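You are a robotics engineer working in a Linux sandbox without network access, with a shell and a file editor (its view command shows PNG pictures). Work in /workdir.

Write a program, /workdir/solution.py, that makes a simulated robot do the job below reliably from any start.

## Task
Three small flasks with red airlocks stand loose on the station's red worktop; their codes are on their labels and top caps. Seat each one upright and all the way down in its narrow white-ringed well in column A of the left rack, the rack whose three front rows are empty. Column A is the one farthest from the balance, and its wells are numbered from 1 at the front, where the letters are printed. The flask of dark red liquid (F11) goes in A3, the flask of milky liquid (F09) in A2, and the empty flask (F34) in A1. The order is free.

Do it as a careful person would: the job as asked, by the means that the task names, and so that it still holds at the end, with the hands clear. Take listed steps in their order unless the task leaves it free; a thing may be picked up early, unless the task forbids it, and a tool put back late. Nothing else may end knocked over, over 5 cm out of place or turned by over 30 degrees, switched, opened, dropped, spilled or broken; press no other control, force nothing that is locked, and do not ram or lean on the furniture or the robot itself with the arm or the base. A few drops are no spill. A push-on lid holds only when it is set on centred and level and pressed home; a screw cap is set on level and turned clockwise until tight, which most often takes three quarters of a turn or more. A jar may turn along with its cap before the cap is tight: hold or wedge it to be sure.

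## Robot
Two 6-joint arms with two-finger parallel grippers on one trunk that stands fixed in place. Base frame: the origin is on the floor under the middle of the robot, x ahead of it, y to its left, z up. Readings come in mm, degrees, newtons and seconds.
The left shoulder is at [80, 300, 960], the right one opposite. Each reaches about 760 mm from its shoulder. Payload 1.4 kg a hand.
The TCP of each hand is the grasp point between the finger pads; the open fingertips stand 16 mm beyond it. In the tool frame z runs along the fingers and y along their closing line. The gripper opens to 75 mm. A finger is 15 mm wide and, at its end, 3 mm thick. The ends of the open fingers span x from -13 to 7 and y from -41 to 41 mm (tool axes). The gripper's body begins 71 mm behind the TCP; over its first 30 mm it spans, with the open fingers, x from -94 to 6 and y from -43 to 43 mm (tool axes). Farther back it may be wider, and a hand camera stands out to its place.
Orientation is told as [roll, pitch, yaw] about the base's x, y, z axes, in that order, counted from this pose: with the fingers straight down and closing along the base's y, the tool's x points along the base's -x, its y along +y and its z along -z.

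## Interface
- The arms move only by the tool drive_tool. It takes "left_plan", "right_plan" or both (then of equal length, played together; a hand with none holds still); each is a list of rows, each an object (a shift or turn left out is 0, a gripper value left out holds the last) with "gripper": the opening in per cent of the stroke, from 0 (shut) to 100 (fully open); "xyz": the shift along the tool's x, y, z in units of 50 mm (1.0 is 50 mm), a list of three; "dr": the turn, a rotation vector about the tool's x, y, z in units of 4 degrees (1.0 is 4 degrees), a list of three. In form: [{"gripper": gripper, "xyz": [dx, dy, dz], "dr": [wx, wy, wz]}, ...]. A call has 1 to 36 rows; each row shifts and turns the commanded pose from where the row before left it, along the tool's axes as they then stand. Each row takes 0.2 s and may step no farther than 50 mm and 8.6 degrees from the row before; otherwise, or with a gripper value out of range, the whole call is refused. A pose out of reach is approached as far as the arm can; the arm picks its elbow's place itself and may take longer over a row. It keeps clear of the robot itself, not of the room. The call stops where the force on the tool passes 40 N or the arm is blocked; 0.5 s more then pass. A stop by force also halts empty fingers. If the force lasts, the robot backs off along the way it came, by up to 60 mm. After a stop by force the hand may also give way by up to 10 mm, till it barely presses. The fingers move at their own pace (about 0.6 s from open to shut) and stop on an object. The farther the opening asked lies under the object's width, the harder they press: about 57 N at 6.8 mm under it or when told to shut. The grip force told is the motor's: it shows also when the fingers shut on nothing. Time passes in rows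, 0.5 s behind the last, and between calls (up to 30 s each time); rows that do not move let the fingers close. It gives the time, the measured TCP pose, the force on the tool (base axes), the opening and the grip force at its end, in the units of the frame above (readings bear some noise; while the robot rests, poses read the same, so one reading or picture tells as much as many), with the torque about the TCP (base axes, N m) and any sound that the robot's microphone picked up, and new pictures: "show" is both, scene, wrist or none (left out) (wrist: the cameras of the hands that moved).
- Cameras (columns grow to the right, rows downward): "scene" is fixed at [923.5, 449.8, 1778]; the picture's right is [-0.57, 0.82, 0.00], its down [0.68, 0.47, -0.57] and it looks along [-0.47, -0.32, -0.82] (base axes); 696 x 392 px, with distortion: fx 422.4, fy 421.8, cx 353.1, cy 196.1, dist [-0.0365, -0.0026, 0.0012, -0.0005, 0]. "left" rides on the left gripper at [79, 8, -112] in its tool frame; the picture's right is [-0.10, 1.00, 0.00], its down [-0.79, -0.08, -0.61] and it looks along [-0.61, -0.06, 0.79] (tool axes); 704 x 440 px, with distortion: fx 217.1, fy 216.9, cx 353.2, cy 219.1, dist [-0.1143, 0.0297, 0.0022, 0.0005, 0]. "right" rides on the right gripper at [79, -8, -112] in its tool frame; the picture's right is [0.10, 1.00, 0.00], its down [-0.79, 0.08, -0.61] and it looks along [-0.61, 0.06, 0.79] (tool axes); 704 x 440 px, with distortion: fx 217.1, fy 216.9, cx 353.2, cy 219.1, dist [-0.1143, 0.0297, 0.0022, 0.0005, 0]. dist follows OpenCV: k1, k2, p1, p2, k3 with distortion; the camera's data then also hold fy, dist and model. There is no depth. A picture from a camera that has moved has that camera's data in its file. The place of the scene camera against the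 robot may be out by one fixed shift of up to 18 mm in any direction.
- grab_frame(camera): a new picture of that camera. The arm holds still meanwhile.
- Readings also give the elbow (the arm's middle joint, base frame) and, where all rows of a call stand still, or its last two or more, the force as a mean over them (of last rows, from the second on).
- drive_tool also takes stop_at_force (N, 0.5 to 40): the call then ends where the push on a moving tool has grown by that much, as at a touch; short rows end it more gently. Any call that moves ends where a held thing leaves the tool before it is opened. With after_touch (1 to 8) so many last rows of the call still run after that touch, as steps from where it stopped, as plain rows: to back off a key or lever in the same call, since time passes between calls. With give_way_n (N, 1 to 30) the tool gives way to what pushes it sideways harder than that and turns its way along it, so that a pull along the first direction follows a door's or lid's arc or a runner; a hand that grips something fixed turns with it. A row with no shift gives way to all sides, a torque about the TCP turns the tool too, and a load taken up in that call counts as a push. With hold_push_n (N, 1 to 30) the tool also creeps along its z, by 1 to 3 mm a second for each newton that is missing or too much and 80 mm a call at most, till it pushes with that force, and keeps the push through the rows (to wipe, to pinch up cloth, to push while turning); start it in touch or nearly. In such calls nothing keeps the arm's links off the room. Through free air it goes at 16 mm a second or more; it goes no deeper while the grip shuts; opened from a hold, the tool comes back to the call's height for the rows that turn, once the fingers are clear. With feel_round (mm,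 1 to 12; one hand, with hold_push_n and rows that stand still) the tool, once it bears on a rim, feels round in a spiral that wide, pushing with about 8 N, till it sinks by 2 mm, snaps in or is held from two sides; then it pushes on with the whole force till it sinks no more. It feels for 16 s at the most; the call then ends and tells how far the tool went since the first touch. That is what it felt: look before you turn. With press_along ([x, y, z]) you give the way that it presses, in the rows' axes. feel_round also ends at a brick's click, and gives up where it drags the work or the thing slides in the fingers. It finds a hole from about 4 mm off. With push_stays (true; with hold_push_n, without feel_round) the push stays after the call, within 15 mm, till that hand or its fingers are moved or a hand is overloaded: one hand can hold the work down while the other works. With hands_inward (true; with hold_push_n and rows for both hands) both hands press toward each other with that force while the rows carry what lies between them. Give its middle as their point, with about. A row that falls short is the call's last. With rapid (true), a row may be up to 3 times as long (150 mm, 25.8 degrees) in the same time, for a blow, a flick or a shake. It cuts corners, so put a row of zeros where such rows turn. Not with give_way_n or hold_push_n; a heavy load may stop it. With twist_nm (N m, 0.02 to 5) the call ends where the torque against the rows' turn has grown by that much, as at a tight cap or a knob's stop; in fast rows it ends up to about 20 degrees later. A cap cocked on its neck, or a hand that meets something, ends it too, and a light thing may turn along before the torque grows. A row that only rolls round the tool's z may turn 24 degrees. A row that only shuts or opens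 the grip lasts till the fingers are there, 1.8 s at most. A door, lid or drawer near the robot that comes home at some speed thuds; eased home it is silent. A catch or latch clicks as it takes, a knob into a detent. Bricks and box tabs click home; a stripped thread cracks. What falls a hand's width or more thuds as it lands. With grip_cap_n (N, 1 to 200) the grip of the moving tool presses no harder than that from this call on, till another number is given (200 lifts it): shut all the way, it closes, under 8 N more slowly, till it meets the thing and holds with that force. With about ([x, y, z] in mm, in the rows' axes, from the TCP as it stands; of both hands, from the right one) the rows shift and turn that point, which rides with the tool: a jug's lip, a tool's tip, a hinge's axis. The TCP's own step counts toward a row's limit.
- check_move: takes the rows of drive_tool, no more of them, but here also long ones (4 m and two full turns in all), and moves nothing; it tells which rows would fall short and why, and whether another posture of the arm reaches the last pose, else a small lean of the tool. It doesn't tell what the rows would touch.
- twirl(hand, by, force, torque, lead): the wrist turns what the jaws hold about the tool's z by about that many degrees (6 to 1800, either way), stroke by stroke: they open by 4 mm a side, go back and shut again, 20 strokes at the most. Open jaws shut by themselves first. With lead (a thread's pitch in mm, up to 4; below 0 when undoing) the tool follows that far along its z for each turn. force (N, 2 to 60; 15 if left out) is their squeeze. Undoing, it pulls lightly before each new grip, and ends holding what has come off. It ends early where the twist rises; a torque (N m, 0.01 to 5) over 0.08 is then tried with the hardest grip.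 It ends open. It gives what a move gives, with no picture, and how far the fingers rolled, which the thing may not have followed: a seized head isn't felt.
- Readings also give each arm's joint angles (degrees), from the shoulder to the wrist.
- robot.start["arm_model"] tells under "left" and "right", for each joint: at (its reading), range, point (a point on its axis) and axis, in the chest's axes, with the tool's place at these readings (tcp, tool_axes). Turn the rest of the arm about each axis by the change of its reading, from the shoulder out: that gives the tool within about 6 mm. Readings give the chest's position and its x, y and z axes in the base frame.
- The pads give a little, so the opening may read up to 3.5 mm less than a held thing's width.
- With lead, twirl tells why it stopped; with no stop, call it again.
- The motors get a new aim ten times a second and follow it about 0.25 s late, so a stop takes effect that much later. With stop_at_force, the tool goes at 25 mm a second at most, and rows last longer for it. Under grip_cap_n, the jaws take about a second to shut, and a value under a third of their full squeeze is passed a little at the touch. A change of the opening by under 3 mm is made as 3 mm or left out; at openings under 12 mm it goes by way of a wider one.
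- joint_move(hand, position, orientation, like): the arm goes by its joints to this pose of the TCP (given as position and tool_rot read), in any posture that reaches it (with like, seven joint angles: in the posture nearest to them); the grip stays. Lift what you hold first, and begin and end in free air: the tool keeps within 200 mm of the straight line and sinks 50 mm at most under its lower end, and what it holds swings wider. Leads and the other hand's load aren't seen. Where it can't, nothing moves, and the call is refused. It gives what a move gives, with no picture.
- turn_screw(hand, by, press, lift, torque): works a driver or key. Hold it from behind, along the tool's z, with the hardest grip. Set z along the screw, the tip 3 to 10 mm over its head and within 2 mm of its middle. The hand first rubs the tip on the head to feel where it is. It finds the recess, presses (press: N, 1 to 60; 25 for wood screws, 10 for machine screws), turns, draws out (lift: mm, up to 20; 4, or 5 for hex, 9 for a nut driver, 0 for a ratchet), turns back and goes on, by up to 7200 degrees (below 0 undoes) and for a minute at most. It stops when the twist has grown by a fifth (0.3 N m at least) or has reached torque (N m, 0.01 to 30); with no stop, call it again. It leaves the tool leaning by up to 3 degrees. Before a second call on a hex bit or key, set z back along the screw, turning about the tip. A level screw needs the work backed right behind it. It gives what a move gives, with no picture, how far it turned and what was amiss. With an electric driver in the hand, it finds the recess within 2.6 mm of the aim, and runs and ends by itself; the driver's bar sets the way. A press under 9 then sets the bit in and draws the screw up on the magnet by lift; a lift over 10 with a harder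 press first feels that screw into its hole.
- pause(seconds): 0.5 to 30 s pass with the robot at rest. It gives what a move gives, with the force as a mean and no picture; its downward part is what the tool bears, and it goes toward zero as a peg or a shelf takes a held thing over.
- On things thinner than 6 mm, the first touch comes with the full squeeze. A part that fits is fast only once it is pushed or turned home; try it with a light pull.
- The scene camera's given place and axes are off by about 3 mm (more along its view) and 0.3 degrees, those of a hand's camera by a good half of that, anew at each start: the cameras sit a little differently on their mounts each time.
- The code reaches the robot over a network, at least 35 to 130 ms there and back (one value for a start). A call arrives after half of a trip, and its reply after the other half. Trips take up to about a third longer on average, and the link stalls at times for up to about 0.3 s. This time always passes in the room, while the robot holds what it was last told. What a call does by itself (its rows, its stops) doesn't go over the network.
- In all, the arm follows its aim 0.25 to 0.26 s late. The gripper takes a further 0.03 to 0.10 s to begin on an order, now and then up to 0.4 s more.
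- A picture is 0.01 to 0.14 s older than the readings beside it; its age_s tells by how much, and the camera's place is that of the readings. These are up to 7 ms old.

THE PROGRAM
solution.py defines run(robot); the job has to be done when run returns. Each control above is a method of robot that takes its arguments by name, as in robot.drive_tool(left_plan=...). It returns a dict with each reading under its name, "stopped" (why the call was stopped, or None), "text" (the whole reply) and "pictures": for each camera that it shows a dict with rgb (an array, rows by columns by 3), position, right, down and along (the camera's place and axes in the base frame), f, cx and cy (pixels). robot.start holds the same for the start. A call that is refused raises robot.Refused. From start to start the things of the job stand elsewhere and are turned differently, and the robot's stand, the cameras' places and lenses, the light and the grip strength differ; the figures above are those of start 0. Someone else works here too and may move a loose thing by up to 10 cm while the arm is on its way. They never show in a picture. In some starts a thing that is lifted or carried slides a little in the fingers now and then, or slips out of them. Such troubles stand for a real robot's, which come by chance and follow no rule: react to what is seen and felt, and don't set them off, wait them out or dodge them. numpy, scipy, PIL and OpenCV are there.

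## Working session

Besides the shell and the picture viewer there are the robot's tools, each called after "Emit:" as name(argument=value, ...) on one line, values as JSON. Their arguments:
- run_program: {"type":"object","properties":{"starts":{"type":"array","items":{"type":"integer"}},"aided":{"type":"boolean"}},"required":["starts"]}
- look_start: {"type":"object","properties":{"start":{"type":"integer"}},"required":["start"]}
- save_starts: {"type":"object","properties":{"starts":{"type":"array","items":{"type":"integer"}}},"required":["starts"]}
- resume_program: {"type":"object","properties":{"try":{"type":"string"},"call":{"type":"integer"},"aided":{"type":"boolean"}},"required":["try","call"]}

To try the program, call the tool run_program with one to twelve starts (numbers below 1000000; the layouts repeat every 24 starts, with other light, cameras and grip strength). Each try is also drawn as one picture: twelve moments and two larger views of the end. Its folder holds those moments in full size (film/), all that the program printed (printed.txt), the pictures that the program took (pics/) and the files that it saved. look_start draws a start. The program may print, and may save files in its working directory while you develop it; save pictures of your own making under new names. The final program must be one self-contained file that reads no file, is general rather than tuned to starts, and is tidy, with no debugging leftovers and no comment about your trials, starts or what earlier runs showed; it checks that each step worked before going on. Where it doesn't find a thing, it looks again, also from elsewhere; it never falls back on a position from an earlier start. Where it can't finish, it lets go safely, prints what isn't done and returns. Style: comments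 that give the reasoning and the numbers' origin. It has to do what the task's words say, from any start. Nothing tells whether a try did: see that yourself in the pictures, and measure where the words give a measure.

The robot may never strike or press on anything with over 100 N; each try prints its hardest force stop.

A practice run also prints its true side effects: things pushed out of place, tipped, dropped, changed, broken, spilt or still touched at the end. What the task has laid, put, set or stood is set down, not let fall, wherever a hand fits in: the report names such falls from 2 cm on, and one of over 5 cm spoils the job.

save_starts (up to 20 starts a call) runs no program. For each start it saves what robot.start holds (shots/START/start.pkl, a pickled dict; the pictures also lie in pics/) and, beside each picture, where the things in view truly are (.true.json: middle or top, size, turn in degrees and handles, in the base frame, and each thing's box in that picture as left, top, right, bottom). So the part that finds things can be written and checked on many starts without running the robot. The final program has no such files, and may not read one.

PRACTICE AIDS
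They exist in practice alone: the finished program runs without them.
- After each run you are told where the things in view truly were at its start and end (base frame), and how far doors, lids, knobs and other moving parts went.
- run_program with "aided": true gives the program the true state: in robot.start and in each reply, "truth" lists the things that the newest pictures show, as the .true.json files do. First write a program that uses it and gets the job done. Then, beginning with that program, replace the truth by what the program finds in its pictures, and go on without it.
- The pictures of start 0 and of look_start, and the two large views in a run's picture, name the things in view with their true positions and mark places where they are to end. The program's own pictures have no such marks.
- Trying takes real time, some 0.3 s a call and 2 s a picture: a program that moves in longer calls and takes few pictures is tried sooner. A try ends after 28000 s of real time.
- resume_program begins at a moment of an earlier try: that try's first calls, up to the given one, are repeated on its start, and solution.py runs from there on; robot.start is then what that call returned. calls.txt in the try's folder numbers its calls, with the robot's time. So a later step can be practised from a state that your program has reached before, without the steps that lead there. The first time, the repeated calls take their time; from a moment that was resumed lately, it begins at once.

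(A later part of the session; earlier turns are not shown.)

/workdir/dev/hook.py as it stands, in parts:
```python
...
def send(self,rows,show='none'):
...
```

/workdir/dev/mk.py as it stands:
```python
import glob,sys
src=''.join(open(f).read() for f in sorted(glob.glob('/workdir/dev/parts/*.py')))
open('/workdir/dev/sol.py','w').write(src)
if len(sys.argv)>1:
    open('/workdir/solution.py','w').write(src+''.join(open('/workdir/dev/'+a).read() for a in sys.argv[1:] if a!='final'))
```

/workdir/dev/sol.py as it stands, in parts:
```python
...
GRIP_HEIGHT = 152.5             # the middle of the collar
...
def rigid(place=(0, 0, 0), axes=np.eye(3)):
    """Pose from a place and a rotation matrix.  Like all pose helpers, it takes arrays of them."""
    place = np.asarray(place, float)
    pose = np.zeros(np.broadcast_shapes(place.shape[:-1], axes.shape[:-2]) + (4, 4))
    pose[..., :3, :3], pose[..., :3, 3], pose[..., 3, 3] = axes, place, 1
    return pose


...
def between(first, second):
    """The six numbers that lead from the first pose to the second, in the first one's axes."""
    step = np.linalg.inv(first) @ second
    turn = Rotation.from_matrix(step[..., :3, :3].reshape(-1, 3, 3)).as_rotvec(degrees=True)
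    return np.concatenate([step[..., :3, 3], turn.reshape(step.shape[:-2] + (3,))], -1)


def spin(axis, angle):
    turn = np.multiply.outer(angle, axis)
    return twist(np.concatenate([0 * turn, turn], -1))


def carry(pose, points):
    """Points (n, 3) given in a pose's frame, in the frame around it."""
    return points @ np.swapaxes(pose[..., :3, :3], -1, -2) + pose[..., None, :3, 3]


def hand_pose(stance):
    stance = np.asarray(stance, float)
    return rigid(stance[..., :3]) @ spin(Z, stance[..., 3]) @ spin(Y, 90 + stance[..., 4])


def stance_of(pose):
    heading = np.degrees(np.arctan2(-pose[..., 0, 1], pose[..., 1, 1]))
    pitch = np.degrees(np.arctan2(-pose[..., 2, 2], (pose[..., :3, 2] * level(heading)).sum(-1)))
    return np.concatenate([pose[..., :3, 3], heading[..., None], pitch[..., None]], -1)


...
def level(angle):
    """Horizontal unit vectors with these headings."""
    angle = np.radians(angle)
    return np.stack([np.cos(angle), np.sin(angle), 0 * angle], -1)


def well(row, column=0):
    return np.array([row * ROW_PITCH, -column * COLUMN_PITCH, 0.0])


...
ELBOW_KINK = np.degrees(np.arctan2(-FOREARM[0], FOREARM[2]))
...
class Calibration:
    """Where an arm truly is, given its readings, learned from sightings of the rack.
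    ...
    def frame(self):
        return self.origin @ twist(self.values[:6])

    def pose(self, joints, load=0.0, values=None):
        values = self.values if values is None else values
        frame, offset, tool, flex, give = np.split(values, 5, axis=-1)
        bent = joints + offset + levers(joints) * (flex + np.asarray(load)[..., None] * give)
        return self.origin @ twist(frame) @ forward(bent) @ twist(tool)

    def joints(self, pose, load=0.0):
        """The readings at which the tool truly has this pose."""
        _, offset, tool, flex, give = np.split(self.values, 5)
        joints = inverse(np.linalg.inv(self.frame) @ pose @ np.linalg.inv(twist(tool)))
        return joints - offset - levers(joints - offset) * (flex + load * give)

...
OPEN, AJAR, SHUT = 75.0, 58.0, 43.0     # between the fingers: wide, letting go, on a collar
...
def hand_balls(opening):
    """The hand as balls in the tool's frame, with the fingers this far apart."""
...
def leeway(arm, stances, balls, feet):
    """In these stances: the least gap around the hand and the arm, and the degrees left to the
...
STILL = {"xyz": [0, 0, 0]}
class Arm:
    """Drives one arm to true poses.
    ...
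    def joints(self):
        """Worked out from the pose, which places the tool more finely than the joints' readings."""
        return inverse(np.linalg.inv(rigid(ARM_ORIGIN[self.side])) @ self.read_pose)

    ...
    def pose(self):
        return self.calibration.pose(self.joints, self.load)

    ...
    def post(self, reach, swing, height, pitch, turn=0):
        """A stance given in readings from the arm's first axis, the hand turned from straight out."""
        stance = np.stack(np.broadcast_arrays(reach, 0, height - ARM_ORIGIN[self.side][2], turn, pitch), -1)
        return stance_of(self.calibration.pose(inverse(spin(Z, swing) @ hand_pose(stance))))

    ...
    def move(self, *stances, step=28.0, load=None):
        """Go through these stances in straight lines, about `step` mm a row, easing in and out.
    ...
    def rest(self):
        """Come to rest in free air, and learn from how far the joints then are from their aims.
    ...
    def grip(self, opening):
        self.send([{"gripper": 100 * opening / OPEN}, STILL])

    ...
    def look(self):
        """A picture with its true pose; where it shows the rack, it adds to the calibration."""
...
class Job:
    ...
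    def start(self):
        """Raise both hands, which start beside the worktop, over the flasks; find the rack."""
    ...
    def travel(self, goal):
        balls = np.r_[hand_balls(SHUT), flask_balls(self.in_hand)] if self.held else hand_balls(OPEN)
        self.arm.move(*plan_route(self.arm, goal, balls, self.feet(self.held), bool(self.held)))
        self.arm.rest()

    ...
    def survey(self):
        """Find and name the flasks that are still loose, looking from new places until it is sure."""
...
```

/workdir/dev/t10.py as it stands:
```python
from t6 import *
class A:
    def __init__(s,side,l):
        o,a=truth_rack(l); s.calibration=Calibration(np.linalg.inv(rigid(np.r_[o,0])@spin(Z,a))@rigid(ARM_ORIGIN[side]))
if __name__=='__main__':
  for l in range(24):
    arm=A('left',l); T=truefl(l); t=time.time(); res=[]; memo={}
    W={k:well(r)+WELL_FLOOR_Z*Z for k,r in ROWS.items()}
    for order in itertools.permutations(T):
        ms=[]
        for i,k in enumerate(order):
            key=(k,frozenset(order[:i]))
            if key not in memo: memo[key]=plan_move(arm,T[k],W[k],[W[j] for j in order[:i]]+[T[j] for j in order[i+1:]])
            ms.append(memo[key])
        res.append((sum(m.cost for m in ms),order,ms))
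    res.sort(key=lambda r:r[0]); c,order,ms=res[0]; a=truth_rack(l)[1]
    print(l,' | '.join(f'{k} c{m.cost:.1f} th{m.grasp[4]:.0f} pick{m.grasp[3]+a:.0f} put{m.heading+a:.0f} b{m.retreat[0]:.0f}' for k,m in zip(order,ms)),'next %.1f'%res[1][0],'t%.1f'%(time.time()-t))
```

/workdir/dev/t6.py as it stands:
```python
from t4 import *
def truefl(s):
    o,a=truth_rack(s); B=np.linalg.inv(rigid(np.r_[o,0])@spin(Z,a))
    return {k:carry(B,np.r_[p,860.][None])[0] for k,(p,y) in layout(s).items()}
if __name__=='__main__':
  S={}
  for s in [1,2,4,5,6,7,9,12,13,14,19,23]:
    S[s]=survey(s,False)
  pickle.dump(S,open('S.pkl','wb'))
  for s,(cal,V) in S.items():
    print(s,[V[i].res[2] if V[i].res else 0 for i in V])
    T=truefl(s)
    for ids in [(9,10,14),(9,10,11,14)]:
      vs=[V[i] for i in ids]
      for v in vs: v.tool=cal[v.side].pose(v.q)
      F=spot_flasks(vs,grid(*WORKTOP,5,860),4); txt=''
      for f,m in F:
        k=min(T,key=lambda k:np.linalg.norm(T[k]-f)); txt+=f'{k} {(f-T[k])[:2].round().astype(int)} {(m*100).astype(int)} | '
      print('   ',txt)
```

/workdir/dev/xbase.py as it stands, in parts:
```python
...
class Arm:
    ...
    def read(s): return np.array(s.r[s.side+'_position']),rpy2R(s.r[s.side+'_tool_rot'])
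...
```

View /workdir/runs/030_start23/film.png

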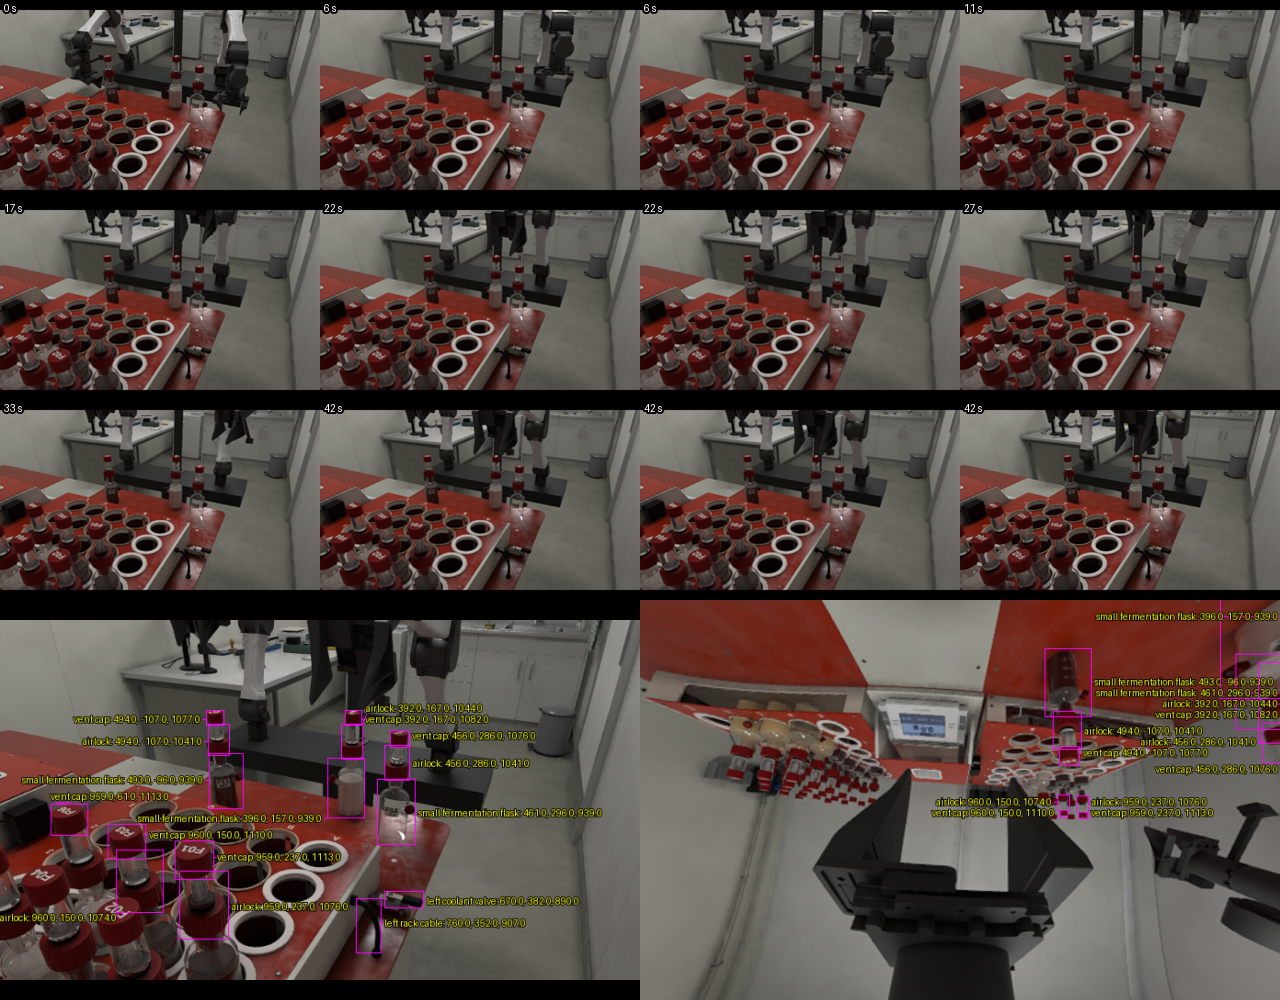

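```bash
cd /workdir; cat > dev/x6.py <<'E'


# ======================= experiment: camera touch and reach
def work(self):
    self.start(); self.survey(); arm=self.arm
    self.travel(np.array([-100,0,1140,-4,20.])); arm.look()
    for st in ([-20,0,1110,-4,20],[0,0,1100,-4,17],[20,0,1100,-4,13]):
        arm.move(st,step=12); arm.rest()
        before=arm.pose; n=len(arm.calibration.sightings); arm.look()
        print(st,arm.joints,len(arm.calibration.sightings)-n,before[:3,3],arm.pose[:3,3],between(arm.pose,arm.calibration.sightings[-1][2]),arm.calibration.values.reshape(5,6)[:4].round(1).tolist())
    arm.move([60,-45,1110,-8,-8],step=12); arm.rest()
    for z in range(1085,1025,-7):
        arm.move([60,-45,z,-8,-8],step=5); print(z,stance_of(arm.pose),arm.reply['left_ft_force'])
    arm.robot.drive_tool(left_plan=[STILL],show='both')
    arm.move([60,-45,1120,-8,-8],step=12); arm.move([40,0,1120,-4,-15],step=12); arm.grip(0)
    try: arm.move([130,0,1125,-4,-20],step=5)
    except Trouble as t: print(t)
    for k in range(6):
        arm.send([STILL]); print(arm.joints,arm.aim,stance_of(arm.pose),(arm.pose@[0,0,16,1])[:3])
    arm.robot.drive_tool(left_plan=[STILL],show='both')
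    arm.move([40,0,1120,-4,-15],step=8); print(arm.joints,arm.aim,stance_of(arm.pose))
Job.work=work
E
python dev/mk.py hook.py x6.py
```

```text
(no output)
```

Emit:
run_program(starts=[23], aided=true)

```text
start 23: the program ran to its end; ended at 71 s after 51 calls; force stops 0; side effects: spare small1/vent is still touched; picture: runs/031_start23/film.png
truly, at the start (base frame, mm): small fermentation flask middle [493.0, -96.0, 939.0], turned -173.0 degrees; small fermentation flask middle [396.0, 157.0, 939.0], turned 23.0 degrees; small fermentation flask middle [461.0, 296.0, 939.0], turned 152.0 degrees; left rack well A1 top [692.0, 238.0, 893.0], turned -90.0 degrees; airlock middle [456.0, 286.0, 1041.0], turned 152.0 degrees; vent cap middle [456.0, 286.0, 1076.0], turned 152.0 degrees; airlock middle [494.0, -107.0, 1041.0], turned -173.0 degrees; airlock middle [392.0, 167.0, 1044.0], turned 23.0 degrees; vent cap middle [494.0, -107.0, 1077.0], turned -173.0 degrees; left coolant valve middle [670.0, 382.0, 890.0], turned to 0.0 degrees (shut 0.0, open 90.0); vent cap middle [392.0, 167.0, 1082.0], turned 23.0 degrees; balance test key middle [683.0, -491.0, 928.0], slid to -0.0 (shut 0.0, open 2.0); balance log key middle [680.0, -520.0, 916.0], slid to -0.0 (shut 0.0, open 2.0); left rack cable middle [760.0, 352.0, 907.0]; balance middle [795.0, -410.0, 920.0], turned -90.0 degrees
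truly, at the end (base frame, mm): small fermentation flask middle [493.0, -96.0, 939.0], turned -173.0 degrees; left rack well A3 top [870.0, 238.0, 893.0], turned -90.0 degrees; small fermentation flask middle [396.0, 157.0, 939.0], turned 23.0 degrees; small fermentation flask middle [461.0, 296.0, 940.0], turned 152.0 degrees; vent cap middle [959.0, 237.0, 1113.0], turned 113.0 degrees; vent cap middle [960.0, 150.0, 1110.0], turned 108.0 degrees; airlock middle [959.0, 237.0, 1076.0], turned 113.0 degrees; airlock middle [960.0, 150.0, 1074.0], turned 108.0 degrees; vent cap middle [959.0, 61.0, 1113.0], turned 109.0 degrees; airlock middle [959.0, 61.0, 1076.0], turned 109.0 degrees; left rack cable middle [760.0, 352.0, 907.0]; small fermentation flask middle [969.0, 242.0, 972.0], turned 113.0 degrees; small fermentation flask middle [970.0, 153.0, 972.0], turned 108.0 degrees; vent cap middle [494.0, -107.0, 1077.0], turned -173.0 degrees; small fermentation flask middle [970.0, 64.0, 972.0], turned 109.0 degrees; vent cap middle [1048.0, 238.0, 1111.0], turned 111.0 degrees
truly, parts that move: left coolant valve turns from 0 (shut) to 90 (open) degrees: 0 at the start, 0 to 0 on the way, 0 at the end; balance test key slides from 0 (shut) to 2 (open) mm: -0 at the start, -0 to -0 on the way, -0 at the end; balance log key slides from 0 (shut) to 2 (open) mm: -0 at the start, -0 to -0 on the way, -0 at the end
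[-20, 0, 1110, -4, 20] [-5.9 41.1 45.5 29.2 -2.  -0.2] 1 [ -21.     0.3 1112.3] [ -21.7   -0.1 1111.5] [ 0.4 -0.6 -0.5  0.2  0.   0.1] [[-16.7, 6.2, -0.6, 0.5, -0.0, -0.7], [-0.2, 0.1, -1.6, -5.1, -0.1, -0.6], [-0.9, 1.0, -4.6, 0.1, -0.2, -0.7], [-0.0, 1.1, 0.6, -0.5, 2.6, -0.1]]
[0, 0, 1100, -4, 17] [-5.6 45.  42.9 24.5 -1.4  0.6] 1 [  -0.1   -0.5 1106. ] [  -0.6   -0.6 1106.1] [-0.  -0.4 -1.   0.1  0.1  0.1] [[-17.5, 6.9, -1.3, 0.5, -0.0, -0.7], [-0.2, 0.3, -1.8, -5.1, -0.1, -0.6], [-1.7, 1.0, -4.7, 0.1, -0.2, -0.7], [-0.0, 1.0, 0.6, -0.1, 2.7, -0.1]]
[20, 0, 1100, -4, 13] [-5.6 49.2 39.6 19.9 -1.9  0.5] 1 [  20.1   -0.6 1101.6] [  19.4   -0.5 1101.5] [ 0.2 -0.6 -1.7 -0.1 -0.   0.1] [[-18.5, 7.3, -2.5, 0.6, -0.0, -0.7], [-0.2, 0.4, -2.0, -5.1, -0.0, -0.6], [-2.9, 0.9, -4.9, 0.1, -0.2, -0.7], [-0.0, 0.9, 0.6, 0.1, 2.8, -0.1]]
1085 [  59.3  -43.8 1092.3   -8.1   -8.3] [-4.2, 1.1, 1.4]
1078 [  58.9  -43.7 1095.1   -8.1   -9.6] [4.0, -1.5, 4.0]
1071 [  57.8  -44.  1099.    -8.1  -10.6] [5.7, -0.9, 5.2]
1064 [  57.2  -43.3 1100.9   -8.   -11.1] [4.9, -1.2, 6.8]
1057 [  54.9  -43.6 1106.2   -8.   -12.6] [10.0, -1.3, 9.3]
the left arm stopped: stopped in row 4 (left hand): the arm was blocked (forearm on something outside); the commanded pose is now the measured one
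NOT DONE: F11 in A3
NOT DONE: F09 in A2
NOT DONE: F34 in A1
```

```bash
cd /workdir; cat > dev/x6.py <<'E'


# ======================= experiment: camera touch and reach
def work(self):
    self.start(); arm=self.arm
    for pitch in (-8,4):
        arm.move([130,-110,1130,-40,pitch],step=12); arm.move([130,-110,1090,-40,pitch],step=12); arm.rest()
        for z in range(1080,1015,-7):
            arm.move([130,-110,z,-40,pitch],step=5); print(z,stance_of(arm.pose),carry(arm.pose,np.array([[84,0,-120.]]))[0],arm.reply['left_ft_force'])
        arm.robot.drive_tool(left_plan=[STILL],show='both')
    arm.move([130,-110,1130,-40,pitch],step=12); arm.grip(0)
    for x in (200,215,225,235):
        arm.move(arm.post(700,-50,1125,-20),step=10); arm.rest()
        try: arm.move(arm.post(790,-50,1125,-20),step={200:3,215:5,225:8,235:12}[x])
        except Trouble as t: print(t)
        for k in range(4):
            print(arm.joints,arm.aim,arm.reply['left_position'],arm.reply['time_s']); arm.send([STILL])
Job.work=work
E
sed -i 's/arm.post(700,-50,1125,-20)/arm.post(700,-25,1125,-20)/; s/arm.post(790,-50,1125,-20)/arm.post(790,-25,1125,-20)/' dev/x6.py
python - <<'E'
import re
s=open('/workdir/dev/x6.py').read()
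s=s.replace("    arm.move([130,-110,1130,-40,pitch],step=12); arm.grip(0)\n","    arm.move([130,-110,1130,-40,pitch],step=12); arm.grip(0); arm.move(arm.post(600,-5,1150,0))\n").replace('-25,1125','-12,1150')
open('/workdir/dev/x6.py','w').write(s)
E
python dev/mk.py hook.py x6.py; cd dev; python - <<'E'
from t10 import *
a=A('left',0); a.side='left'
for r in (700,790): print(Arm.post(a,r,-12,1150,-20), truefl(0))
E
```

```text
[  44.  -255.2 1150.   -57.   -20. ] {'F34': array([-181. ,   42.7,  860. ]), 'F11': array([-285. , -269.1,  860. ]), 'F09': array([-262.3,  -98. ,  860. ])}
[  75.5 -303.7 1140.9  -57.   -20. ] {'F34': array([-181. ,   42.7,  860. ]), 'F11': array([-285. , -269.1,  860. ]), 'F09': array([-262.3,  -98. ,  860. ])}
```

```bash
cd /workdir; sed -i 's/,-12,1150/,32,1130/g; s/arm.post(600,-5,1150,0)/arm.post(500,25,1180,0)/' dev/x6.py; cat dev/x6.py; python dev/mk.py hook.py x6.py
```

```text
# ======================= experiment: camera touch and reach
def work(self):
    self.start(); arm=self.arm
    for pitch in (-8,4):
        arm.move([130,-110,1130,-40,pitch],step=12); arm.move([130,-110,1090,-40,pitch],step=12); arm.rest()
        for z in range(1080,1015,-7):
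            arm.move([130,-110,z,-40,pitch],step=5); print(z,stance_of(arm.pose),carry(arm.pose,np.array([[84,0,-120.]]))[0],arm.reply['left_ft_force'])
        arm.robot.drive_tool(left_plan=[STILL],show='both')
    arm.move([130,-110,1130,-40,pitch],step=12); arm.grip(0); arm.move(arm.post(500,25,1180,0))
    for x in (200,215,225,235):
        arm.move(arm.post(700,32,1130,-20),step=10); arm.rest()
        try: arm.move(arm.post(790,32,1130,-20),step={200:3,215:5,225:8,235:12}[x])
        except Trouble as t: print(t)
        for k in range(4):
            print(arm.joints,arm.aim,arm.reply['left_position'],arm.reply['time_s']); arm.send([STILL])
Job.work=work
```

Emit:
run_program(starts=[0], aided=true)

```text
start 0: the program ran to its end; ended at 112 s after 73 calls; force stops 0; side effects: none; picture: runs/032_start0/film.png
truly, at the start (base frame, mm): small fermentation flask middle [516.0, -97.0, 939.0], turned -30.0 degrees; left rack well A3 top [659.0, 430.0, 893.0], turned -45.0 degrees; small fermentation flask middle [407.0, 46.0, 939.0], turned -70.0 degrees; left rack well A2 top [596.0, 367.0, 893.0], turned -45.0 degrees; small fermentation flask middle [379.0, 195.0, 939.0], turned 19.0 degrees; left rack well A1 top [533.0, 304.0, 893.0], turned -45.0 degrees; left coolant valve middle [416.0, 390.0, 890.0], turned to 0.0 degrees (shut 0.0, open 90.0); airlock middle [375.0, 206.0, 1041.0], turned 19.0 degrees; vent cap middle [375.0, 206.0, 1076.0], turned 19.0 degrees; left rack cable middle [500.0, 433.0, 907.0]; airlock middle [522.0, -88.0, 1041.0], turned -30.0 degrees; airlock middle [417.0, 49.0, 1044.0], turned -70.0 degrees; vent cap middle [522.0, -88.0, 1077.0], turned -30.0 degrees; vent cap middle [417.0,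 49.0, 1082.0], turned -70.0 degrees
truly, at the end (base frame, mm): small fermentation flask middle [516.0, -97.0, 939.0], turned -30.0 degrees; left rack well A3 top [659.0, 430.0, 893.0], turned -45.0 degrees; small fermentation flask middle [407.0, 46.0, 939.0], turned -70.0 degrees; left rack well A2 top [596.0, 367.0, 893.0], turned -45.0 degrees; small fermentation flask middle [379.0, 195.0, 939.0], turned 19.0 degrees; left rack well A1 top [533.0, 304.0, 893.0], turned -45.0 degrees; left air probe lead middle [724.0, 595.0, 969.0]; airlock middle [785.0, 556.0, 1075.0], turned 156.0 degrees; vent cap middle [785.0, 556.0, 1111.0], turned 156.0 degrees; probe bung middle [848.0, 619.0, 968.0], turned -45.0 degrees; small fermentation flask middle [789.0, 566.0, 972.0], turned 156.0 degrees; airlock middle [722.0, 492.0, 1076.0], turned 158.0 degrees; vent cap middle [722.0, 492.0, 1113.0], turned 158.0 degrees; reference bottle middle [848.0, 619.0, 942.0], turned -45.0 degrees; small fermentation flask middle [727.0, 503.0, 972.0], turned 158.0 degrees; airlock middle [911.0, 555.0, 1077.0], turned 158.0 degrees
truly, parts that move: left coolant valve turns from 0 (shut) to 90 (open) degrees: 0 at the start, 0 to 0 on the way, 0 at the end
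40.3    3.5] [  34.   -30.6 1007.5] [5.2, 1.0, 2.5]
1073 [ 130.  -110.3 1074.6  -40.1    3.7] [ 34.3 -29.7 998.5] [0.9, 0.1, 2.2]
1066 [ 129.6 -109.6 1067.2  -40.     3.6] [ 33.9 -29.1 991. ] [-2.0, 0.6, 0.3]
1059 [ 130.4 -110.3 1060.   -40.     3.6] [ 34.7 -29.8 983.8] [-2.0, -0.6, 1.8]
1052 [ 130.1 -109.8 1053.1  -40.1    3.8] [ 34.3 -29.1 977.2] [-2.8, 0.2, 2.2]
1045 [ 130.6 -110.4 1047.8  -40.     3.5] [ 35.  -30.  971.3] [-1.1, -0.2, 2.5]
1038 [ 130.  -109.7 1041.3  -40.     3.5] [ 34.3 -29.3 964.9] [-0.2, -0.5, 2.3]
1031 [ 129.9 -110.  1041.4  -40.     3.2] [ 34.5 -29.9 964.4] [-0.5, 0.2, 5.9]
1024 [ 129.6 -109.5 1041.8  -39.9    2.8] [ 34.4 -30.  963.9] [-3.9, -0.2, 7.5]
1017 [ 129.7 -108.6 1042.3  -39.9    2.3] [ 35.1 -29.6 963.1] [-8.1, -0.9, 11.0]
[ 31.9  78.2  16.7 -17.6   0.1   1. ] [ 32.   76.3  13.7 -20.    0.3   0.9] [715.0, 708.1, 1063.6] 81.7
[ 31.9  79.2  17.1 -17.4   0.1   1. ] [ 32.   76.3  13.7 -20.    0.3   0.9] [716.5, 709.6, 1045.6] 82.5
[ 31.9  78.9  16.  -17.9   0.2   1. ] [ 32.   76.3  13.7 -20.    0.3   0.9] [715.3, 708.9, 1061.2] 83.3
[ 31.9  79.   16.3 -17.9   0.1   1. ] [ 32.   76.3  13.7 -20.    0.3   0.9] [715.6, 709.1, 1057.7] 84.0
[ 32.1  77.7  17.4 -18.8   0.2   0.9] [ 32.   76.3  13.7 -20.    0.3   0.9] [713.1, 710.1, 1069.2] 91.4
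[ 32.1  80.7  13.8 -17.    0.2   0.9] [ 32.   76.3  13.7 -20.    0.3   0.9] [715.4, 711.2, 1052.8] 92.2
[ 32.1  80.2  14.8 -17.7   0.2   0.9] [ 32.   76.3  13.7 -20.    0.3   0.9] [715.3, 711.2, 1053.2] 93.0
[ 32.1  80.2  14.8 -17.7   0.2   0.9] [ 32.   76.3  13.7 -20.    0.3   0.9] [715.3, 711.2, 1053.2] 93.8
[ 32.1  72.6  24.4 -23.5   0.2   0.8] [ 32.   76.3  13.7 -20.    0.3   0.9] [708.5, 706.6, 1094.5] 101.0
[ 32.1  72.6  24.4 -23.3   0.2   0.8] [ 32.   76.3  13.7 -20.    0.3   0.9] [708.5, 706.6, 1094.1] 101.8
[ 32.1  72.6  23.8 -23.2   0.1   0.8] [ 32.   76.3  13.7 -20.    0.3   0.9] [708.1, 706.4, 1098.4] 102.6
[ 32.1  72.6  23.7 -23.2   0.1   0.8] [ 32.   76.3  13.7 -20.    0.3   0.9] [708.1, 706.4, 1098.5] 103.3
[ 32.1  76.5  17.2 -20.    0.2   0.8] [ 32.   76.3  13.7 -20.    0.3   0.9] [710.5, 708.4, 1091.5] 109.2
[ 32.1  74.9  19.7 -21.2   0.2   0.8] [ 32.   76.3  13.7 -20.    0.3   0.9] [709.7, 707.2, 1096.1] 110.0
[ 32.   75.2  18.6 -20.8   0.1   0.9] [ 32.   76.3  13.7 -20.    0.3   0.9] [709.4, 707.0, 1099.4] 110.8
[ 32.1  75.1  18.8 -20.9   0.2   0.9] [ 32.   76.3  13.7 -20.    0.3   0.9] [709.4, 707.0, 1099.2] 111.6
NOT DONE: F11 in A3
NOT DONE: F09 in A2
NOT DONE: F34 in A1
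```

```bash
cd /workdir/dev; python mk.py; cat > t24.py <<'E'
from t10 import *
import pickle
for run,idx in (('031_start23',-1),('026_start23',56)):
  L=pickle.load(open(f'../runs/{run}/log.pkl','rb')); e=L[idx]
  arm=A('left',23); true=arm.calibration.origin[:3,3]; arm.calibration=Calibration(e['origin']); arm.calibration.values=e['values']; print(run,arm.calibration.frame[:3,3]-true)
  w=well(2); o=w-arm.calibration.origin[:3,3]; h=np.degrees(np.arctan2(o[1],o[0]))
  RIM=np.array([-29,0,22.])
  for bend in (20,14):
    for tipoff in (0,6):
      for gp in (25,30,35):
        ih=rigid(tipoff*Z)@spin(Y,-90-gp)@rigid(-GRIP_HEIGHT*Z); txt=''
        for z in (974.5,935,925,918):
            leans=np.arange(0,60.)
            P=rigid(w+z*Z)@spin(Z,h)@rigid(RIM)@spin(Y,-leans)@rigid(-RIM)@np.linalg.inv(ih)
            k=np.argmax(arm.calibration.joints(P)[:,2]>ELBOW_KINK+bend); s=stance_of(P[k])
            txt+=f' | z{z} lean {k} tcp {s[0]-178:.0f},{s[2]:.0f} gap {leeway(arm,s,hand_balls(SHUT),[])[0]:.0f}'
        print(bend,tipoff,gp,txt)
  for z,p in ((1066,-6),(1070,-10),(1120,-20),(1125,-24)):
    xs=np.arange(-120,-30.); st=np.array([[*(w+(x)*level(h))[:2],z,h,p] for x in xs]); P=hand_pose(st)@rigid(-16*Z); b=arm.calibration.joints(P)[:,2]-ELBOW_KINK
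    print('tip',z,p,[xs[b>k][-1] for k in (20,14,8,2)],leeway(arm,stance_of(P[50]),hand_balls(0),[])[0])
E
python t24.py
```

```text
031_start23 [-31.5   2.4  -2.5]
20 0 25  | z974.5 lean 42 tcp -95,1113 gap 32 | z935 lean 39 tcp -88,1077 gap 1 | z925 lean 38 tcp -86,1068 gap -7 | z918 lean 38 tcp -86,1061 gap -14
20 0 30  | z974.5 lean 43 tcp -97,1112 gap 37 | z935 lean 40 tcp -90,1076 gap 7 | z925 lean 39 tcp -88,1067 gap -1 | z918 lean 39 tcp -88,1060 gap -8
20 0 35  | z974.5 lean 45 tcp -101,1109 gap 40 | z935 lean 42 tcp -95,1073 gap 10 | z925 lean 41 tcp -93,1065 gap 3 | z918 lean 41 tcp -93,1058 gap -4
20 6 25  | z974.5 lean 40 tcp -96,1114 gap 36 | z935 lean 37 tcp -90,1077 gap 5 | z925 lean 36 tcp -88,1068 gap -2 | z918 lean 36 tcp -88,1061 gap -9
20 6 30  | z974.5 lean 41 tcp -98,1113 gap 42 | z935 lean 38 tcp -92,1077 gap 11 | z925 lean 38 tcp -92,1067 gap 1 | z918 lean 37 tcp -90,1061 gap -3
20 6 35  | z974.5 lean 43 tcp -102,1111 gap 46 | z935 lean 40 tcp -96,1075 gap 15 | z925 lean 40 tcp -96,1065 gap 5 | z918 lean 39 tcp -94,1059 gap 2
14 0 25  | z974.5 lean 41 tcp -93,1114 gap 35 | z935 lean 38 tcp -86,1078 gap 3 | z925 lean 37 tcp -84,1069 gap -4 | z918 lean 36 tcp -82,1063 gap -8
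14 0 30  | z974.5 lean 42 tcp -95,1113 gap 40 | z935 lean 39 tcp -88,1077 gap 9 | z925 lean 38 tcp -86,1068 gap 2 | z918 lean 38 tcp -86,1061 gap -5
14 0 35  | z974.5 lean 44 tcp -99,1111 gap 43 | z935 lean 41 tcp -93,1075 gap 13 | z925 lean 40 tcp -90,1066 gap 6 | z918 lean 40 tcp -90,1059 gap -1
14 6 25  | z974.5 lean 39 tcp -94,1115 gap 39 | z935 lean 36 tcp -88,1078 gap 8 | z925 lean 35 tcp -86,1069 gap 0 | z918 lean 34 tcp -84,1063 gap -4
14 6 30  | z974.5 lean 40 tcp -96,1114 gap 45 | z935 lean 37 tcp -90,1078 gap 14 | z925 lean 37 tcp -90,1068 gap 4 | z918 lean 36 tcp -88,1062 gap 0
14 6 35  | z974.5 lean 42 tcp -100,1112 gap 49 | z935 lean 39 tcp -94,1076 gap 19 | z925 lean 39 tcp -94,1066 gap 9 | z918 lean 38 tcp -92,1060 gap 5
tip 1066 -6 [np.float64(-76.0), np.float64(-72.0), np.float64(-70.0), np.float64(-69.0)] 2.744289784664147
tip 1070 -10 [np.float64(-72.0), np.float64(-68.0), np.float64(-66.0), np.float64(-65.0)] -1.840003415728006
tip 1120 -20 [np.float64(-78.0), np.float64(-74.0), np.float64(-72.0), np.float64(-71.0)] 29.051080361692698
tip 1125 -24 [np.float64(-79.0), np.float64(-75.0), np.float64(-73.0), np.float64(-72.0)] 27.445998099712597
026_start23 [-24.   -3.3  -0. ]
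20 0 25  | z974.5 lean 40 tcp -90,1115 gap 37 | z935 lean 37 tcp -84,1079 gap 6 | z925 lean 36 tcp -82,1070 gap -1 | z918 lean 36 tcp -82,1063 gap -8
20 0 30  | z974.5 lean 42 tcp -95,1113 gap 40 | z935 lean 39 tcp -88,1077 gap 9 | z925 lean 38 tcp -86,1068 gap 2 | z918 lean 38 tcp -86,1061 gap -5
20 0 35  | z974.5 lean 44 tcp -99,1111 gap 43 | z935 lean 41 tcp -93,1075 gap 13 | z925 lean 40 tcp -90,1066 gap 6 | z918 lean 39 tcp -88,1060 gap 2
20 6 25  | z974.5 lean 38 tcp -92,1116 gap 41 | z935 lean 35 tcp -86,1079 gap 10 | z925 lean 35 tcp -86,1069 gap 0 | z918 lean 34 tcp -84,1063 gap -4
20 6 30  | z974.5 lean 40 tcp -96,1114 gap 45 | z935 lean 37 tcp -90,1078 gap 14 | z925 lean 36 tcp -88,1069 gap 7 | z918 lean 36 tcp -88,1062 gap 0
20 6 35  | z974.5 lean 42 tcp -100,1112 gap 49 | z935 lean 39 tcp -94,1076 gap 19 | z925 lean 38 tcp -92,1067 gap 12 | z918 lean 38 tcp -92,1060 gap 5
14 0 25  | z974.5 lean 39 tcp -88,1116 gap 40 | z935 lean 36 tcp -82,1080 gap 9 | z925 lean 35 tcp -80,1071 gap 1 | z918 lean 35 tcp -80,1064 gap -6
14 0 30  | z974.5 lean 41 tcp -93,1114 gap 43 | z935 lean 38 tcp -86,1078 gap 12 | z925 lean 37 tcp -84,1069 gap 5 | z918 lean 36 tcp -82,1063 gap 1
14 0 35  | z974.5 lean 43 tcp -97,1112 gap 46 | z935 lean 40 tcp -90,1076 gap 16 | z925 lean 39 tcp -88,1067 gap 9 | z918 lean 38 tcp -86,1061 gap 5
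14 6 25  | z974.5 lean 37 tcp -90,1117 gap 44 | z935 lean 34 tcp -84,1080 gap 13 | z925 lean 33 tcp -82,1071 gap 6 | z918 lean 33 tcp -82,1064 gap -1
14 6 30  | z974.5 lean 39 tcp -94,1115 gap 48 | z935 lean 36 tcp -88,1079 gap 17 | z925 lean 35 tcp -86,1070 gap 10 | z918 lean 35 tcp -86,1063 gap 3
14 6 35  | z974.5 lean 41 tcp -98,1113 gap 52 | z935 lean 38 tcp -92,1077 gap 22 | z925 lean 37 tcp -90,1068 gap 15 | z918 lean 37 tcp -90,1061 gap 8
tip 1066 -6 [np.float64(-71.0), np.float64(-67.0), np.float64(-64.0), np.float64(-63.0)] 2.744289784664147
tip 1070 -10 [np.float64(-67.0), np.float64(-63.0), np.float64(-60.0), np.float64(-59.0)] -1.840003415728006
tip 1120 -20 [np.float64(-72.0), np.float64(-68.0), np.float64(-65.0), np.float64(-64.0)] 29.051080361692698
tip 1125 -24 [np.float64(-73.0), np.float64(-69.0), np.float64(-66.0), np.float64(-65.0)] 27.445998099712597
```

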